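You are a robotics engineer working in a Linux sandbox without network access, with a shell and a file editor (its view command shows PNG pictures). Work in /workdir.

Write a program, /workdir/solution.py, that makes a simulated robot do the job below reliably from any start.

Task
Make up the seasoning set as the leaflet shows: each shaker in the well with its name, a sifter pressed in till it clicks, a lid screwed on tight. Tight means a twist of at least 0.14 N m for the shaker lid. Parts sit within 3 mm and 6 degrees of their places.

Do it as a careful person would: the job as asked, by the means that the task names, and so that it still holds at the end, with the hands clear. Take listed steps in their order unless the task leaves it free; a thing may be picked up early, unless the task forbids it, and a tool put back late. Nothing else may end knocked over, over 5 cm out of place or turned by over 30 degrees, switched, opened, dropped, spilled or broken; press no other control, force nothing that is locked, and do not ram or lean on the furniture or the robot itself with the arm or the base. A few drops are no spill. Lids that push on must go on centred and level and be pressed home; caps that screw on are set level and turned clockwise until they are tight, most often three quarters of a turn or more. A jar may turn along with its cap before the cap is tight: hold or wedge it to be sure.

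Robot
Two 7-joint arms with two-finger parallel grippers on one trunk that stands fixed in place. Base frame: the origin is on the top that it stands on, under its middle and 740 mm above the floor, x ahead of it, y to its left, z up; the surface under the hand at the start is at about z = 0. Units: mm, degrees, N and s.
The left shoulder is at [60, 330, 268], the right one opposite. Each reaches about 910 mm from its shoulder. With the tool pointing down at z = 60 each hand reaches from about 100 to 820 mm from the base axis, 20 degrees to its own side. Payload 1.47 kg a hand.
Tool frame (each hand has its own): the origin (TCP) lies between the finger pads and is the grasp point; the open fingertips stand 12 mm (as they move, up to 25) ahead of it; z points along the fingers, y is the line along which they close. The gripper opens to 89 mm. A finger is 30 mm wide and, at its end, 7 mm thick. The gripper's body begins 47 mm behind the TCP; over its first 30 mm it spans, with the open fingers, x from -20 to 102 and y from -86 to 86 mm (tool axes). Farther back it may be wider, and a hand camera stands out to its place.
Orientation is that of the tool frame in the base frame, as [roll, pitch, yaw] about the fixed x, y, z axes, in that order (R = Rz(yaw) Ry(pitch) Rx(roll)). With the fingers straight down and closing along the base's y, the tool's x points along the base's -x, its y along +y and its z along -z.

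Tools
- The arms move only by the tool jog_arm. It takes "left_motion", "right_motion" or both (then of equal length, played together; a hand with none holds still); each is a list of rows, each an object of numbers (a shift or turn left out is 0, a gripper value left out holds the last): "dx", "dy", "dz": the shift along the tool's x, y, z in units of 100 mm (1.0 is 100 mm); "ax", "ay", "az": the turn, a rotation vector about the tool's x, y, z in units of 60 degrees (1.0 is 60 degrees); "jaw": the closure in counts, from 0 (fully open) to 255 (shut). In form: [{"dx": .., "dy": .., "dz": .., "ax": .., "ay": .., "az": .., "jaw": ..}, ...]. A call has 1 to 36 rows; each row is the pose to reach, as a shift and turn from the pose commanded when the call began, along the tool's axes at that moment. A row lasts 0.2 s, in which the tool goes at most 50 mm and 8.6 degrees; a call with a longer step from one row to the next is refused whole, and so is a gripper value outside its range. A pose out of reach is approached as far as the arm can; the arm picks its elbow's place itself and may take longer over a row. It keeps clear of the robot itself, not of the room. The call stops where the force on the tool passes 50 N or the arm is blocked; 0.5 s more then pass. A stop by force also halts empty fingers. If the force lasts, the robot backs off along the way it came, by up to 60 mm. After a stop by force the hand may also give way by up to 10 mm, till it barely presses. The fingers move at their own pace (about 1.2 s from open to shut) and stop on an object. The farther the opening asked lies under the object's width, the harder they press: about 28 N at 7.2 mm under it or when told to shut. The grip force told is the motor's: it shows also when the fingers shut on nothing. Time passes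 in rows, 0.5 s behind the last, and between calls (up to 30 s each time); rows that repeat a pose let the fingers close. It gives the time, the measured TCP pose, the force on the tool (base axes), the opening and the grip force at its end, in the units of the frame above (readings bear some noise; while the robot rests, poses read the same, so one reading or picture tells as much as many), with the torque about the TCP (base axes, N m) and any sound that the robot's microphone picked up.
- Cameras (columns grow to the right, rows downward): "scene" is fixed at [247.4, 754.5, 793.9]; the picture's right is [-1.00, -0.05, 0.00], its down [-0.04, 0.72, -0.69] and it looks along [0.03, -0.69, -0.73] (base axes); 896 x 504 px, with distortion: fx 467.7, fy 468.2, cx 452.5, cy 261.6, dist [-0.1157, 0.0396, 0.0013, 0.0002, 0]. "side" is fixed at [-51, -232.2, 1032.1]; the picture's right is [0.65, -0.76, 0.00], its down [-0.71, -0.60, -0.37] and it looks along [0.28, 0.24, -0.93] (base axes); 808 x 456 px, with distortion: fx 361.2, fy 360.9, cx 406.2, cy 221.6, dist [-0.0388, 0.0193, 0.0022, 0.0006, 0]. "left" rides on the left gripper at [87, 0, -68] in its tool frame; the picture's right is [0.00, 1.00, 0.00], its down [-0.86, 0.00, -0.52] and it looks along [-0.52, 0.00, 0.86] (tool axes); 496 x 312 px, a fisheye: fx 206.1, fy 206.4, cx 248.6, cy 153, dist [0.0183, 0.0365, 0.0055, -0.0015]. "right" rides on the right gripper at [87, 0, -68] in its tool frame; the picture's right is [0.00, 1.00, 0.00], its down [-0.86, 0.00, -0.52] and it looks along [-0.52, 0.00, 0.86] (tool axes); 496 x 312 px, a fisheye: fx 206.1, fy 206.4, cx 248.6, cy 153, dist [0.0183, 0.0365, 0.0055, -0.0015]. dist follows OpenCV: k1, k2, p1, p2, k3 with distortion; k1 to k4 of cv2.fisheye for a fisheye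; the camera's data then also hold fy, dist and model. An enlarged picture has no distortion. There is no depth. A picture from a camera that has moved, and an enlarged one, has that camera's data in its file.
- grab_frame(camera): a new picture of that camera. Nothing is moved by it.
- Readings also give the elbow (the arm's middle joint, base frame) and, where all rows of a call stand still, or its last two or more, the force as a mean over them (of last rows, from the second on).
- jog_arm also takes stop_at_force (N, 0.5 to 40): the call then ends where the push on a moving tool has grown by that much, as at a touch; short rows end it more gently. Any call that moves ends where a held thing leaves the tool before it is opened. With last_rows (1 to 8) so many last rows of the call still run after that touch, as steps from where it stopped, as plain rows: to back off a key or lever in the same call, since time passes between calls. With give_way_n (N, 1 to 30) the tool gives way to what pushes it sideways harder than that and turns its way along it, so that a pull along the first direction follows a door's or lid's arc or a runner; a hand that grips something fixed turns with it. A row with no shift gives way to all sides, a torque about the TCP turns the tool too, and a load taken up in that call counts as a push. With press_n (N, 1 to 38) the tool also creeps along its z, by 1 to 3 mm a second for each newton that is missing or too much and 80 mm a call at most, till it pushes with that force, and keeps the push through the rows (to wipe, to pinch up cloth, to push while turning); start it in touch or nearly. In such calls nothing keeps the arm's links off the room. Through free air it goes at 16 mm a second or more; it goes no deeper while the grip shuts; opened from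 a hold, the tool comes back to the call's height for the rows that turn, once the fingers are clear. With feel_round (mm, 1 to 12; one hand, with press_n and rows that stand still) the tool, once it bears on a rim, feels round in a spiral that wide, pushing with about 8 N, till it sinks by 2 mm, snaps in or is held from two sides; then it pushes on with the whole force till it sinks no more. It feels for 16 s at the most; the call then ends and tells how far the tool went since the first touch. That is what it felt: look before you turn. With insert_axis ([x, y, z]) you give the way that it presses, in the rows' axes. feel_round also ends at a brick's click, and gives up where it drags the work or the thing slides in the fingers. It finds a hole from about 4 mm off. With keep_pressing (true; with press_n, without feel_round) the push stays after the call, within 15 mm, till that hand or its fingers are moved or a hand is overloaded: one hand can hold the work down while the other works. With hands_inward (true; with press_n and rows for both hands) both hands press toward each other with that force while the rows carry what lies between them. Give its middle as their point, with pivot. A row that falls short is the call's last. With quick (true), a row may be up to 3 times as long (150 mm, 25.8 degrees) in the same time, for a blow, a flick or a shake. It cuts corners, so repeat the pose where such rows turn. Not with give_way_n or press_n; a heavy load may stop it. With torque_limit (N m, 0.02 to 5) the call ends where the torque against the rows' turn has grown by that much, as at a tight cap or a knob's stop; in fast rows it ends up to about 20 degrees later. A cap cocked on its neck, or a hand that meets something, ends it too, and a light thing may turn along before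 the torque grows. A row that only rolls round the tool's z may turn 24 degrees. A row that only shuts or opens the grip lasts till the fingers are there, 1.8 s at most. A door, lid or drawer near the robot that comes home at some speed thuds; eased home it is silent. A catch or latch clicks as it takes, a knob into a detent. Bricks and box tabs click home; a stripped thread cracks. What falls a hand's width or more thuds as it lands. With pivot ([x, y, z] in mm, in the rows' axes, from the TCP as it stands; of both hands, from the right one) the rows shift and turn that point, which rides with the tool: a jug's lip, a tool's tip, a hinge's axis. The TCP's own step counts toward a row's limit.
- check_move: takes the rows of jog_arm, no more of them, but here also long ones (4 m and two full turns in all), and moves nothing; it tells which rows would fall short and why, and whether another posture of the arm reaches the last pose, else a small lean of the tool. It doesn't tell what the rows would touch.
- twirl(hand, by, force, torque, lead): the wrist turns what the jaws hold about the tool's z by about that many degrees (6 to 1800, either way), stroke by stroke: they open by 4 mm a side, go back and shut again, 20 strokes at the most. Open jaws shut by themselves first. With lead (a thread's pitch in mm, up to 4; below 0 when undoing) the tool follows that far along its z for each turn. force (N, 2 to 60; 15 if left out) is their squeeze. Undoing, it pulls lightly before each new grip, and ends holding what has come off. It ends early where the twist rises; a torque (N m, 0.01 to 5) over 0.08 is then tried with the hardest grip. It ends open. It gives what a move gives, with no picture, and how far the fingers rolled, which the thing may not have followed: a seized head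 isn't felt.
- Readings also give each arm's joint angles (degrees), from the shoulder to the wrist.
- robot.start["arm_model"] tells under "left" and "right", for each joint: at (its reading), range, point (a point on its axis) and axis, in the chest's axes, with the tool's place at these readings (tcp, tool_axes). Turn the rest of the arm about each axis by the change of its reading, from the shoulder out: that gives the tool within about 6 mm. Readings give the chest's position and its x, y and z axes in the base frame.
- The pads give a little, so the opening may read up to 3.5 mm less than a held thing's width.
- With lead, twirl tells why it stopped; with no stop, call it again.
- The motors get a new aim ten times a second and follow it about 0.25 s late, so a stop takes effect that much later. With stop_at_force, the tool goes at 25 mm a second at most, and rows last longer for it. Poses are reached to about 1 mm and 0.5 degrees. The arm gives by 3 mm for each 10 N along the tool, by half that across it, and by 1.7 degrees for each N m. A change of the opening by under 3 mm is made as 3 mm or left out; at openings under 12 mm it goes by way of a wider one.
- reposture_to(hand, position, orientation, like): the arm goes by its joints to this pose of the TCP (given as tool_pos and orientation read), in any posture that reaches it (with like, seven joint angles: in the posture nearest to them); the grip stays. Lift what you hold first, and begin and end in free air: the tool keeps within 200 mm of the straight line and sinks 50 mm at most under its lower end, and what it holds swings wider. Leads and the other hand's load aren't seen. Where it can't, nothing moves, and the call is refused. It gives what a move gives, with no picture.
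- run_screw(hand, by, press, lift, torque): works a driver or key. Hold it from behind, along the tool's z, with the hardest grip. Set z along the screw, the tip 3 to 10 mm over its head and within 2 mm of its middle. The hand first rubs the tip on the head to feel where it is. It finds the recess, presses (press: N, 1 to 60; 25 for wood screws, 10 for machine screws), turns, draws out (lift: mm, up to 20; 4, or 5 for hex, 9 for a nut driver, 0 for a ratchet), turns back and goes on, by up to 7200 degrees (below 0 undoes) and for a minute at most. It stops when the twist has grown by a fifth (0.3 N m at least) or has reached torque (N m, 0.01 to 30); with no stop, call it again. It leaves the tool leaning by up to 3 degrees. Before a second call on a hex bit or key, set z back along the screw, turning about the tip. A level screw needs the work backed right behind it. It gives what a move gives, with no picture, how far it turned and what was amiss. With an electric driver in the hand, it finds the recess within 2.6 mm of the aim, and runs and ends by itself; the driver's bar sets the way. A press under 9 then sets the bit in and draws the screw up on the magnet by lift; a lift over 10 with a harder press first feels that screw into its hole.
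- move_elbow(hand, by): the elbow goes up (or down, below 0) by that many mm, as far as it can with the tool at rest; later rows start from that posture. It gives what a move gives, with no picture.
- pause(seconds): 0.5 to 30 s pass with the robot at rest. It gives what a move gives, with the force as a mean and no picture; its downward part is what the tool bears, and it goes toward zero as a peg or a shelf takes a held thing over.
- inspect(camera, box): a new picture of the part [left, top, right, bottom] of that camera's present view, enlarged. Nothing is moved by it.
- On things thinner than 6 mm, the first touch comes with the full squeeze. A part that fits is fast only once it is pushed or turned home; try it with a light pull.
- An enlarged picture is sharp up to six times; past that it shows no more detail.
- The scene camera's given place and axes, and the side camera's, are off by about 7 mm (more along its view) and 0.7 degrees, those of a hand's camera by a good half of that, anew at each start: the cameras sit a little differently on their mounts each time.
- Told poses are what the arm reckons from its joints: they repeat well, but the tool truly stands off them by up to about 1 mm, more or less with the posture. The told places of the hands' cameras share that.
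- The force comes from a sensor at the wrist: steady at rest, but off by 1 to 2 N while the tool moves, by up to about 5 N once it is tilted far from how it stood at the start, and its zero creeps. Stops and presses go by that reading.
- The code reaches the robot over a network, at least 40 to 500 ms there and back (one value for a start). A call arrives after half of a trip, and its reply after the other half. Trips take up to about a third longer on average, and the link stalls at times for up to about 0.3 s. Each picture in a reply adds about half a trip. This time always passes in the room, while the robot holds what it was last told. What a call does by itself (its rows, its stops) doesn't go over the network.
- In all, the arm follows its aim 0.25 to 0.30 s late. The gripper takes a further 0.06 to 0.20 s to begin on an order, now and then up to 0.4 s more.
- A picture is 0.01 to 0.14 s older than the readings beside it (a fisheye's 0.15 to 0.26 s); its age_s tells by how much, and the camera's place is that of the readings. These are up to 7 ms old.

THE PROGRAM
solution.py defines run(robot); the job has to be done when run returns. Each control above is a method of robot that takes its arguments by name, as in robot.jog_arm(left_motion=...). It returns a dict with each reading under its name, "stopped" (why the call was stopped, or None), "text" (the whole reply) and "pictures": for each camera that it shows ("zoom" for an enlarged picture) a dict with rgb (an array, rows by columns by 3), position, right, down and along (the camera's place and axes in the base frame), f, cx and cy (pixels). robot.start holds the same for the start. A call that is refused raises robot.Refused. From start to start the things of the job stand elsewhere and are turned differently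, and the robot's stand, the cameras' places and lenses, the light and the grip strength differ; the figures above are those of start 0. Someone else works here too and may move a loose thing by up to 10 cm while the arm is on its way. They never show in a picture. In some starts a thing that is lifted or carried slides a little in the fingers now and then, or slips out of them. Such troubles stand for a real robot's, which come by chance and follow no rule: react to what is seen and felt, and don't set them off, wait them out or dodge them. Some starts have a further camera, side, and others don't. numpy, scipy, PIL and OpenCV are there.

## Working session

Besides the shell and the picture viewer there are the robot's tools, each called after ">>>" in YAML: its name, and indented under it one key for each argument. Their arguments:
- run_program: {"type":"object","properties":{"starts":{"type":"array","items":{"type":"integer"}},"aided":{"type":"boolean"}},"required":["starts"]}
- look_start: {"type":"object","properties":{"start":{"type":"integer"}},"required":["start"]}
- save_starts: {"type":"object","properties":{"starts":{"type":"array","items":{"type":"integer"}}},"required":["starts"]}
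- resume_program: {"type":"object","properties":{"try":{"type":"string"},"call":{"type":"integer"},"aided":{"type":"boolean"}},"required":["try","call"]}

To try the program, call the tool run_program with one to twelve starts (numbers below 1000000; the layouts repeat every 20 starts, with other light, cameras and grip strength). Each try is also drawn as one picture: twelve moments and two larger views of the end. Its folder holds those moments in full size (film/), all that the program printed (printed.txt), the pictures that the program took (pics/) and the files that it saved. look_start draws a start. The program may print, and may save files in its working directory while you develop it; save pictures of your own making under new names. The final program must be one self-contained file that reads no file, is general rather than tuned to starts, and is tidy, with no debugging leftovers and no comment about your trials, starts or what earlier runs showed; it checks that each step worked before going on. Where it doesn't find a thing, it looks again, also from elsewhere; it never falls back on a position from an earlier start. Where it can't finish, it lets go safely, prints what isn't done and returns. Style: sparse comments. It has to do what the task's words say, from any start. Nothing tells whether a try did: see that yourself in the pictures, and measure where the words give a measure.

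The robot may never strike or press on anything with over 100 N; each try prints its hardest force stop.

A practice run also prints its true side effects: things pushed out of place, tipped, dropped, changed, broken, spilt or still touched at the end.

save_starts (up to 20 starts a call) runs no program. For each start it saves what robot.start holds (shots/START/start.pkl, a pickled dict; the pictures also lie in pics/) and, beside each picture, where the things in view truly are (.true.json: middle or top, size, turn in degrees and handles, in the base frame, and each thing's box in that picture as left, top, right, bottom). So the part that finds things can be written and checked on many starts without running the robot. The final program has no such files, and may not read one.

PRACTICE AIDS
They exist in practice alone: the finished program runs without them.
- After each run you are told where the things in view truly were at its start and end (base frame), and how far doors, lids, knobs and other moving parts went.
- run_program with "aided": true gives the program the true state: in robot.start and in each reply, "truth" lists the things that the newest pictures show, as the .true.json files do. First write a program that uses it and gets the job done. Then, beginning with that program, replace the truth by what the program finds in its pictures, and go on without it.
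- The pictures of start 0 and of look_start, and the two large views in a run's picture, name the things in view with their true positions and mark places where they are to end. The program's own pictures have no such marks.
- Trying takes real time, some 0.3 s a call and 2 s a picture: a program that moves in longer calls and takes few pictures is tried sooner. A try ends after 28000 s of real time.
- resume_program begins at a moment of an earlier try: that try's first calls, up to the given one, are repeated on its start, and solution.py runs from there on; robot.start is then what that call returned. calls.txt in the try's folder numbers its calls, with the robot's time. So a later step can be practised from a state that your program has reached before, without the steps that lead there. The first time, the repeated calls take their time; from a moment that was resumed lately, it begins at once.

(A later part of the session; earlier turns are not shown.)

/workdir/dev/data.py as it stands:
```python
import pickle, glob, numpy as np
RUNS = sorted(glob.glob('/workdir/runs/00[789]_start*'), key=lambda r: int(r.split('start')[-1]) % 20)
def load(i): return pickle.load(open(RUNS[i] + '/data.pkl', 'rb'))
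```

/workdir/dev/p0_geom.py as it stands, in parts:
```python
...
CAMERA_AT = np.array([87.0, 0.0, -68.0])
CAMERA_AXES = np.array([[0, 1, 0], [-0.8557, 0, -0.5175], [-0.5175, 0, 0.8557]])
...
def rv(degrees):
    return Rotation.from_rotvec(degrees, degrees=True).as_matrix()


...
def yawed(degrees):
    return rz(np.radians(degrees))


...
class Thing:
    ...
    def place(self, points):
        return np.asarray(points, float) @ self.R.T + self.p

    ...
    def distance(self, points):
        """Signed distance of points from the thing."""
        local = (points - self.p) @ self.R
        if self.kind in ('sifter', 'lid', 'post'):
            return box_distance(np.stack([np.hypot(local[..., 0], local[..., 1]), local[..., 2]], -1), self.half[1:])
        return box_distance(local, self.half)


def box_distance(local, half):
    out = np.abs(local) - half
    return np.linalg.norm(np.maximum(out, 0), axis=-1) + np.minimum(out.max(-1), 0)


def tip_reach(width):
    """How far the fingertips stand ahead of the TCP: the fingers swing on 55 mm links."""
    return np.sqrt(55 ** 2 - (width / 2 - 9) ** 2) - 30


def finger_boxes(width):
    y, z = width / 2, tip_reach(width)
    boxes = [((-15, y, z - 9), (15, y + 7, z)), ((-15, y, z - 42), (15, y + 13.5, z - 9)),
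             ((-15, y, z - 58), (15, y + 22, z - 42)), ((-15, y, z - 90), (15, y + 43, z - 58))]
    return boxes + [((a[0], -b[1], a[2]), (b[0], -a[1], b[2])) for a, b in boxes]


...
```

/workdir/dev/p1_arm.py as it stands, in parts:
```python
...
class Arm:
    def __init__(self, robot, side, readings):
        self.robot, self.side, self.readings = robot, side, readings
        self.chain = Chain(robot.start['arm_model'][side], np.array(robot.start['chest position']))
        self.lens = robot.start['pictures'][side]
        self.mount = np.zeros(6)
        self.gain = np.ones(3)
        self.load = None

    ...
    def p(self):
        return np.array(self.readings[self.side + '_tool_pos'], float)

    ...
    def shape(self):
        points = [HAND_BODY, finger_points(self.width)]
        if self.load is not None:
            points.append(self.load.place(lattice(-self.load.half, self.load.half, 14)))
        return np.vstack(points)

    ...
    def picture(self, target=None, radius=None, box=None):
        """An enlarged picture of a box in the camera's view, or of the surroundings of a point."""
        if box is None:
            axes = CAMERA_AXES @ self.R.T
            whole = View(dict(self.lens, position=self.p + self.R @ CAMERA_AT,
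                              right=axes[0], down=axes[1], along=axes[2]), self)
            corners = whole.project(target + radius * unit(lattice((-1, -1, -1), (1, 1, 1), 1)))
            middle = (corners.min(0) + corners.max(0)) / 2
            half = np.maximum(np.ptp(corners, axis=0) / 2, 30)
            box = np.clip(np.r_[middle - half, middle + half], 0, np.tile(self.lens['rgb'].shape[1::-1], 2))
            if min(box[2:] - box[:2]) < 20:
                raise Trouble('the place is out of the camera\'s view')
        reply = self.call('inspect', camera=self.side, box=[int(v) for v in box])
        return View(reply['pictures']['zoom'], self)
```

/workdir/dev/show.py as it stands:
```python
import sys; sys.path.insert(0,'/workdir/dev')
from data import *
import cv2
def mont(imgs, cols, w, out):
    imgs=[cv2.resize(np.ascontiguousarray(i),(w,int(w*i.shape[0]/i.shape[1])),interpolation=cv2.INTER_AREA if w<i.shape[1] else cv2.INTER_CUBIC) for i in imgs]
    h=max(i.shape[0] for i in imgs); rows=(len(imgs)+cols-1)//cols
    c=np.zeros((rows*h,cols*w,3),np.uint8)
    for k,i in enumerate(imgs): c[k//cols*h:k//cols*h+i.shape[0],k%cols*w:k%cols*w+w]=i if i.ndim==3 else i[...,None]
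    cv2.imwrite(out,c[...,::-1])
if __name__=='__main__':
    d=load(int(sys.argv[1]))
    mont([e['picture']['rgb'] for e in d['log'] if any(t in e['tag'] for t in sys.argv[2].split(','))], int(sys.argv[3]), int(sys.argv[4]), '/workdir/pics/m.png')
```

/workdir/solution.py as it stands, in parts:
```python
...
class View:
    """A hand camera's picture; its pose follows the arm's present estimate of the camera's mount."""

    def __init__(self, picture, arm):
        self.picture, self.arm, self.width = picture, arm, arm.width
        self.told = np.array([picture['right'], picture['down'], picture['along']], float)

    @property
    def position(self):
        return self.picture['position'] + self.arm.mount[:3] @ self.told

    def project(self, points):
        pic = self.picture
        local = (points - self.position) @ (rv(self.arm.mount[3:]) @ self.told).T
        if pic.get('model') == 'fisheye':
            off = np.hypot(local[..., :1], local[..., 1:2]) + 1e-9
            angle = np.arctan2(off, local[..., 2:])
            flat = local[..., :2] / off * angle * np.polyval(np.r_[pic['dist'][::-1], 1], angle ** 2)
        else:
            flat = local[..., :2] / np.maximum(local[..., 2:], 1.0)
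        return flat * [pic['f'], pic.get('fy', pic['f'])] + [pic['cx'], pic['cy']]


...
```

View /workdir/pics/m.png

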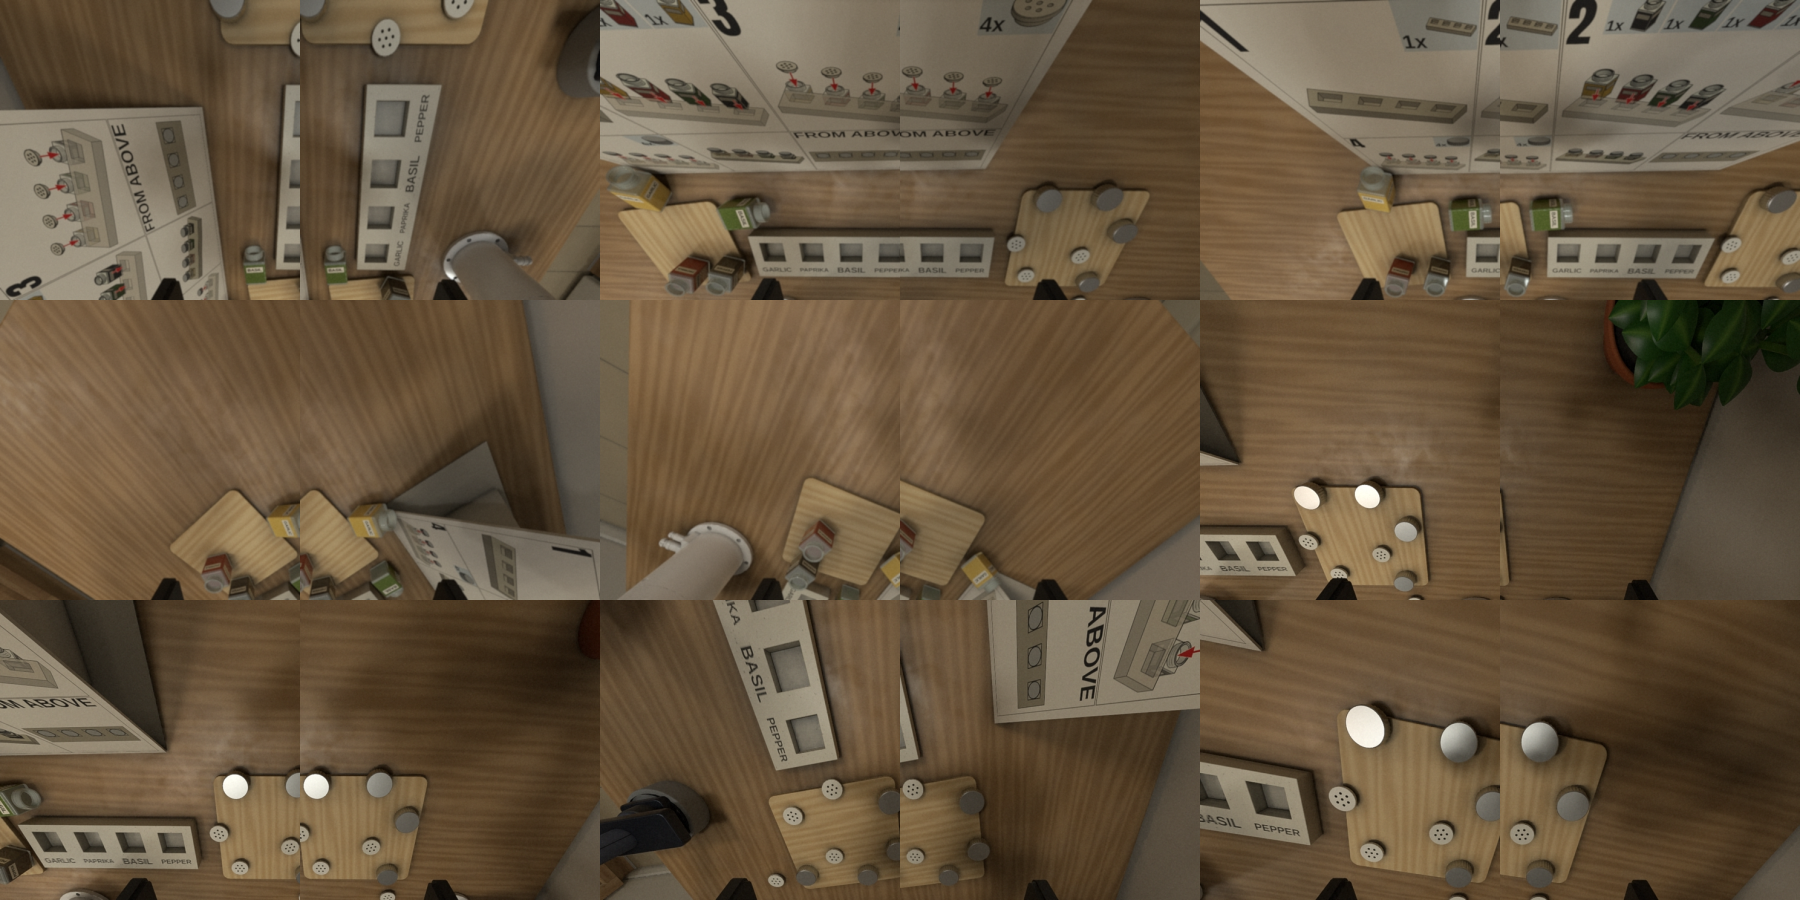

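```bash
cd /workdir && python3 - <<'E'
import sys; sys.path.insert(0,'dev')
from show import *
ims=[]
for i in (0,1,4,7,12,19):
    d=load(i); L=[e for e in d['log'] if e['tag']=='shaker lid']; S=[e for e in d['log'] if e['tag']=='sifter']
    ims+=[e['picture']['rgb'] for e in (L+L)[:8:2]+(S+S)[1:8:2]]
mont(ims,8,230,'pics/m.png')
E
```

```text
(no output)
```

View /workdir/pics/m.png

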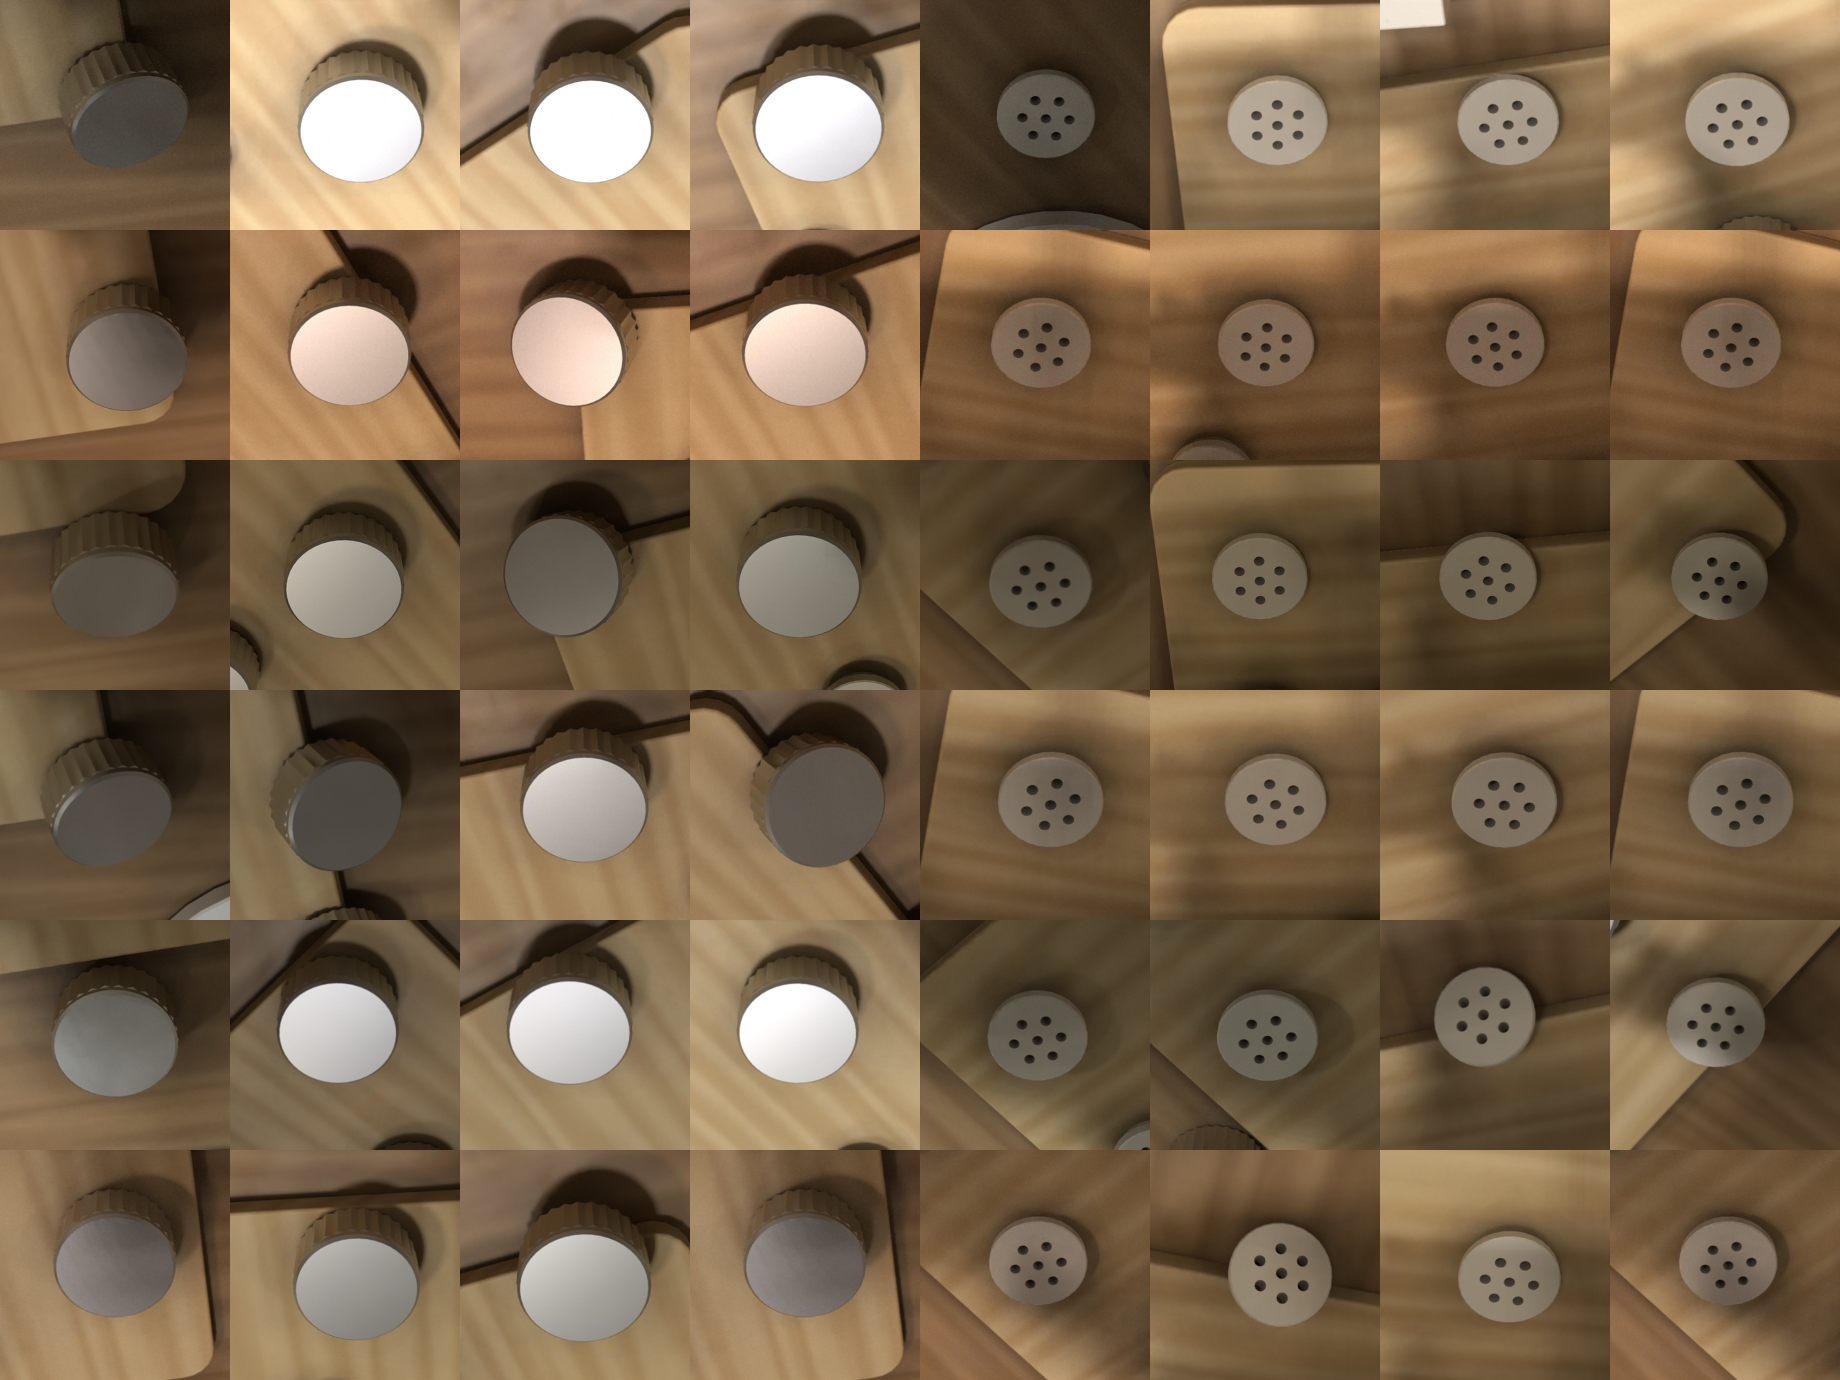

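```bash
cd /workdir && python3 - <<'E'
import sys; sys.path.insert(0,'dev')
from show import *
ims=[]
for i in (0,1,4,12,14,17):
    d=load(i); L=[e for e in d['log'] if e['tag'].endswith(' shaker')]
    ims+=[e['picture']['rgb'] for e in (L+L)[:8]]
mont(ims,8,230,'pics/m.png')
E
```

```text
(no output)
```

View /workdir/pics/m.png

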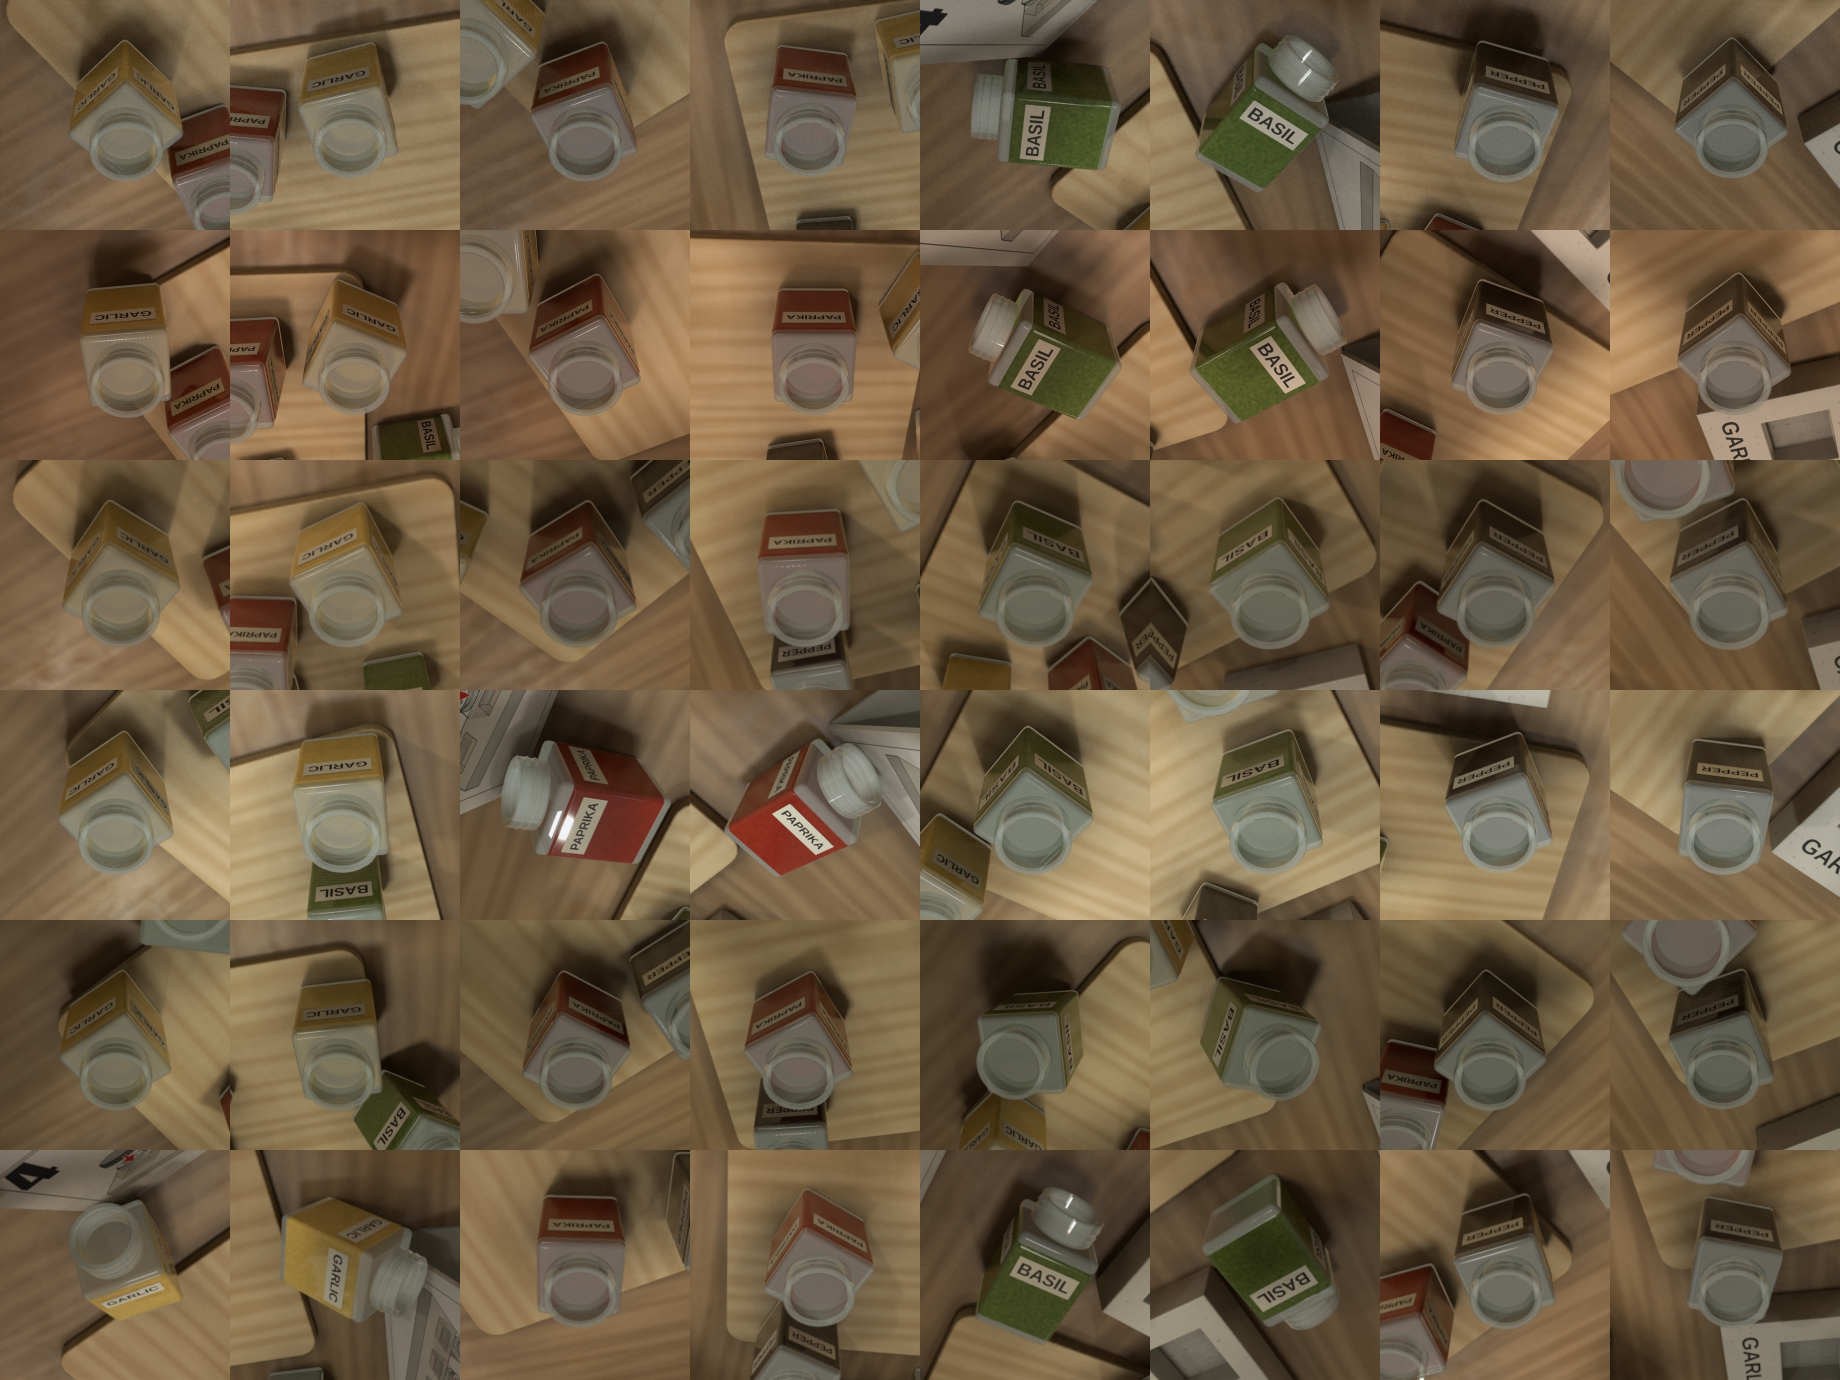

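```bash
cd /workdir && python3 - <<'E'
import sys; sys.path.insert(0,'dev')
from show import *
ims=[]
for i,k in ((0,4),(4,4),(14,7),(1,4)):
    d=load(i)
    for e in (d['log'][k], [e for e in d['log'] if e['tag']=='survey' and e['side']=='right'][6]):
        rgb=e['picture']['rgb']; l=np.log(cv2.GaussianBlur(rgb.astype(np.float32),(0,0),1)+4)
        g=l[...,2]-l[...,0]; h=l[...,1]-(l[...,0]+l[...,2])/2
        ims+=[rgb[196:,100:400], np.clip(100+(g-np.median(g))*220,0,255).astype(np.uint8)[196:,100:400], np.clip(128+(h-np.median(h))*400,0,255).astype(np.uint8)[196:,100:400]]
mont(ims,6,300,'pics/m.png')
E
```

```text
(no output)
```

View /workdir/pics/m.png

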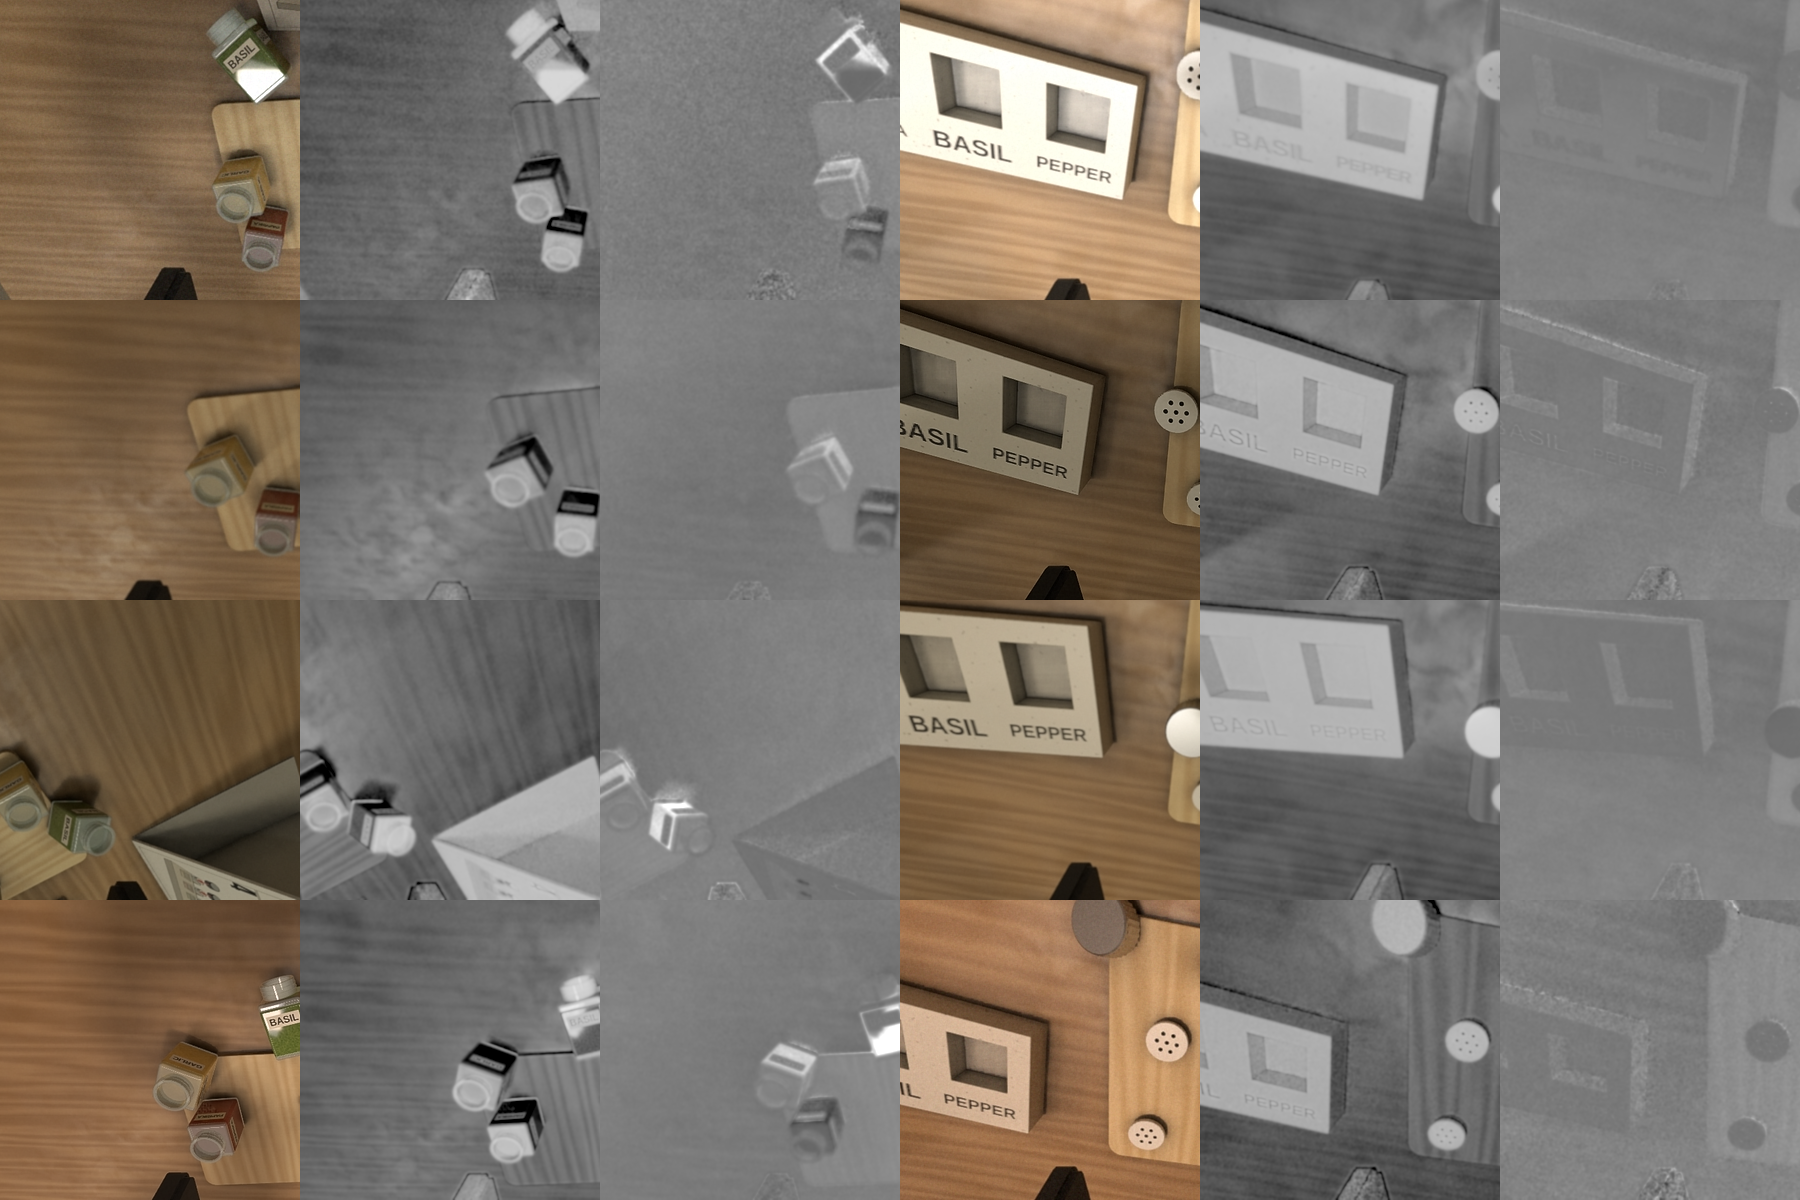

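```bash
cd /workdir
cat > dev/p2_view.py <<'E'
# ---------------------------------------------------------------- pictures

# Pictures are judged by three tints, from log colour: lightness, greyness (against wood) and greenness.
TINTS = np.array([[1 / 3, 1 / 3, 1 / 3], [-1, 0, 1], [-0.5, 1, -0.5]], np.float32)


class View:
    """A hand camera's picture; its pose follows the arm's present estimate of the camera's mount."""

    def __init__(self, picture, arm, width):
        self.picture, self.arm = picture, arm
        self.told = np.array([picture['right'], picture['down'], picture['along']], float)
        self.size = np.array(picture['rgb'].shape[1::-1])
        self.blurs = {}
        tool = self.told.T @ CAMERA_AXES
        tcp = picture['position'] - tool @ CAMERA_AT
        self.fingers = [Thing('finger', tcp + tool @ np.add(a, b) / 2, tool, np.subtract(b, a) + 3)
                        for a, b in finger_boxes(width)]

    @property
    def position(self):
        return self.picture['position'] + self.arm.mount[:3] @ self.told

    def project(self, points):
        pic = self.picture
        axes = rv(self.arm.mount[3:]) @ self.told
        local = points @ axes.T.astype(points.dtype) - (axes @ self.position).astype(points.dtype)
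        if pic.get('model') == 'fisheye':
            off = np.hypot(local[..., :1], local[..., 1:2]) + 1e-9
            angle = np.arctan2(off, local[..., 2:])
            flat = local[..., :2] / off * angle * np.polyval(np.r_[pic['dist'][::-1], 1], angle ** 2)
        else:
            flat = local[..., :2] / np.maximum(local[..., 2:], 1.0)
        return flat * np.array([pic['f'], pic.get('fy', pic['f'])], flat.dtype) + np.array([pic['cx'], pic['cy']], flat.dtype)

    def scale(self, point):
        """Pixels for each mm at a point."""
        return self.picture['f'] / max((point - self.position) @ self.told[2], 20)

    def inside(self, pixels, border=2):
        return ((pixels > border) & (pixels < self.size - 1 - border)).all(-1)

    def sees(self, points, blockers=()):
        seen = self.inside(self.project(points))
        for thing in (*self.fingers, *blockers):
            seen &= ~thing.hides(points, self.position)
        return seen

    def blurred(self, sigma):
        """Colours and tints, smoothed over about so many pixels."""
        sigma = 0.7 * 1.5 ** max(round(np.log(sigma / 0.7) / np.log(1.5)), 0)
        if sigma not in self.blurs:
            colours = cv2.GaussianBlur(self.picture['rgb'].astype(np.float32), (0, 0), sigma) + 4
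            self.blurs = dict(list(self.blurs.items())[-1:])
            self.blurs[sigma] = colours, np.log(colours) @ TINTS.T
        return self.blurs[sigma]

    def tints(self, points, sigma=1.0):
        return sample(self.blurred(sigma)[1], self.project(points))


def sample(image, pixels):
    """An image's values at some pixel positions; NaN outside it."""
    flat = pixels.reshape(-1, 2).astype(np.float32)
    grid = np.pad(flat, ((0, -len(flat) % 1024), (0, 0))).reshape(-1, 1024, 2)
    values = cv2.remap(image, grid, None, cv2.INTER_LINEAR, borderValue=(np.nan,) * 4)
    return values.reshape((-1,) + image.shape[2:])[:len(flat)].reshape(pixels.shape[:-1] + image.shape[2:])
E
python3 - <<'E'
import re
s=open('/workdir/dev/p0_geom.py').read()
s=s.replace('''        return box_distance(local, self.half)


def box_distance''','''        return box_distance(local, self.half)

    def hides(self, points, eye):
        """Whether the thing's box lies between the eye and each point."""
        start, way = (eye - self.p) @ self.R, (points - eye) @ self.R
        way = np.where(np.abs(way) < 1e-6, 1e-6, way)
        a, b = (-self.half - start) / way, (self.half - start) / way
        enter, leave = np.minimum(a, b).max(-1), np.maximum(a, b).min(-1)
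        return (enter < leave) & (enter < 0.99) & (leave > 0)


def box_distance''')
open('/workdir/dev/p0_geom.py','w').write(s)
s=open('/workdir/dev/p1_arm.py').read()
s=s.replace("along=axes[2]), self)","along=axes[2]), self, self.width)").replace("View(reply['pictures']['zoom'], self)","View(reply['pictures']['zoom'], self, self.width)")
open('/workdir/dev/p1_arm.py','w').write(s)
E
cat > dev/lib.py <<'E'
import sys, glob, time; sys.path.insert(0,'/workdir/dev')
from show import *
for f in sorted(glob.glob('/workdir/dev/p[0-5]_*.py')): exec(compile(open(f).read(), f, 'exec'))
np.set_printoptions(precision=2, suppress=True, linewidth=170)
class FakeArm:
    def __init__(s, side): s.side=side; s.mount=np.zeros(6); s.wood=np.zeros(3)
def views_of(d):
    arms={s:FakeArm(s) for s in ('left','right')}
    out=[]
    for e in d['log']:
        v=View(e['picture'],arms[e['side']],e['width']); v.tag=e['tag']; v.side=e['side']; out.append(v)
    return arms,out
def truth_of(d,name): 
    seen=[t for t in d['truth'] if t['name']==name]
    if not seen:
        for e in d['log']:
            seen=[t for t in (e['truth'] or []) if t['name']==name]
            if seen: break
    return seen
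def rectify(view, thing, origin, u, v, ur, vr, res):
    U,V=np.meshgrid(np.arange(ur[0],ur[1],res)+res/2,np.arange(vr[0],vr[1],res)+res/2)
    P=thing.place(np.array(origin,float)+U[...,None]*np.array(u,float)+V[...,None]*np.array(v,float))
    return sample(view.picture['rgb'].astype(np.float32),view.project(P))
E
python3 - <<'E'
import sys; sys.path.insert(0,'dev')
from lib import *
ims=[]
for i in range(20):
    d=load(i); arms,V=views_of(d); t=truth_of(d,'seasoning block')[0]
    b=Thing('block',t['centre'],yawed(t['yaw']))
    v=[v for v in V if v.tag=='block'][1]
    ims.append(np.nan_to_num(rectify(v,b,(0,0,15),(1,0,0),(0,-1,0),(-165,165),(-60,60),0.55)).astype(np.uint8))
mont(ims,4,450,'pics/m.png')
E
```

```text
(no output)
```

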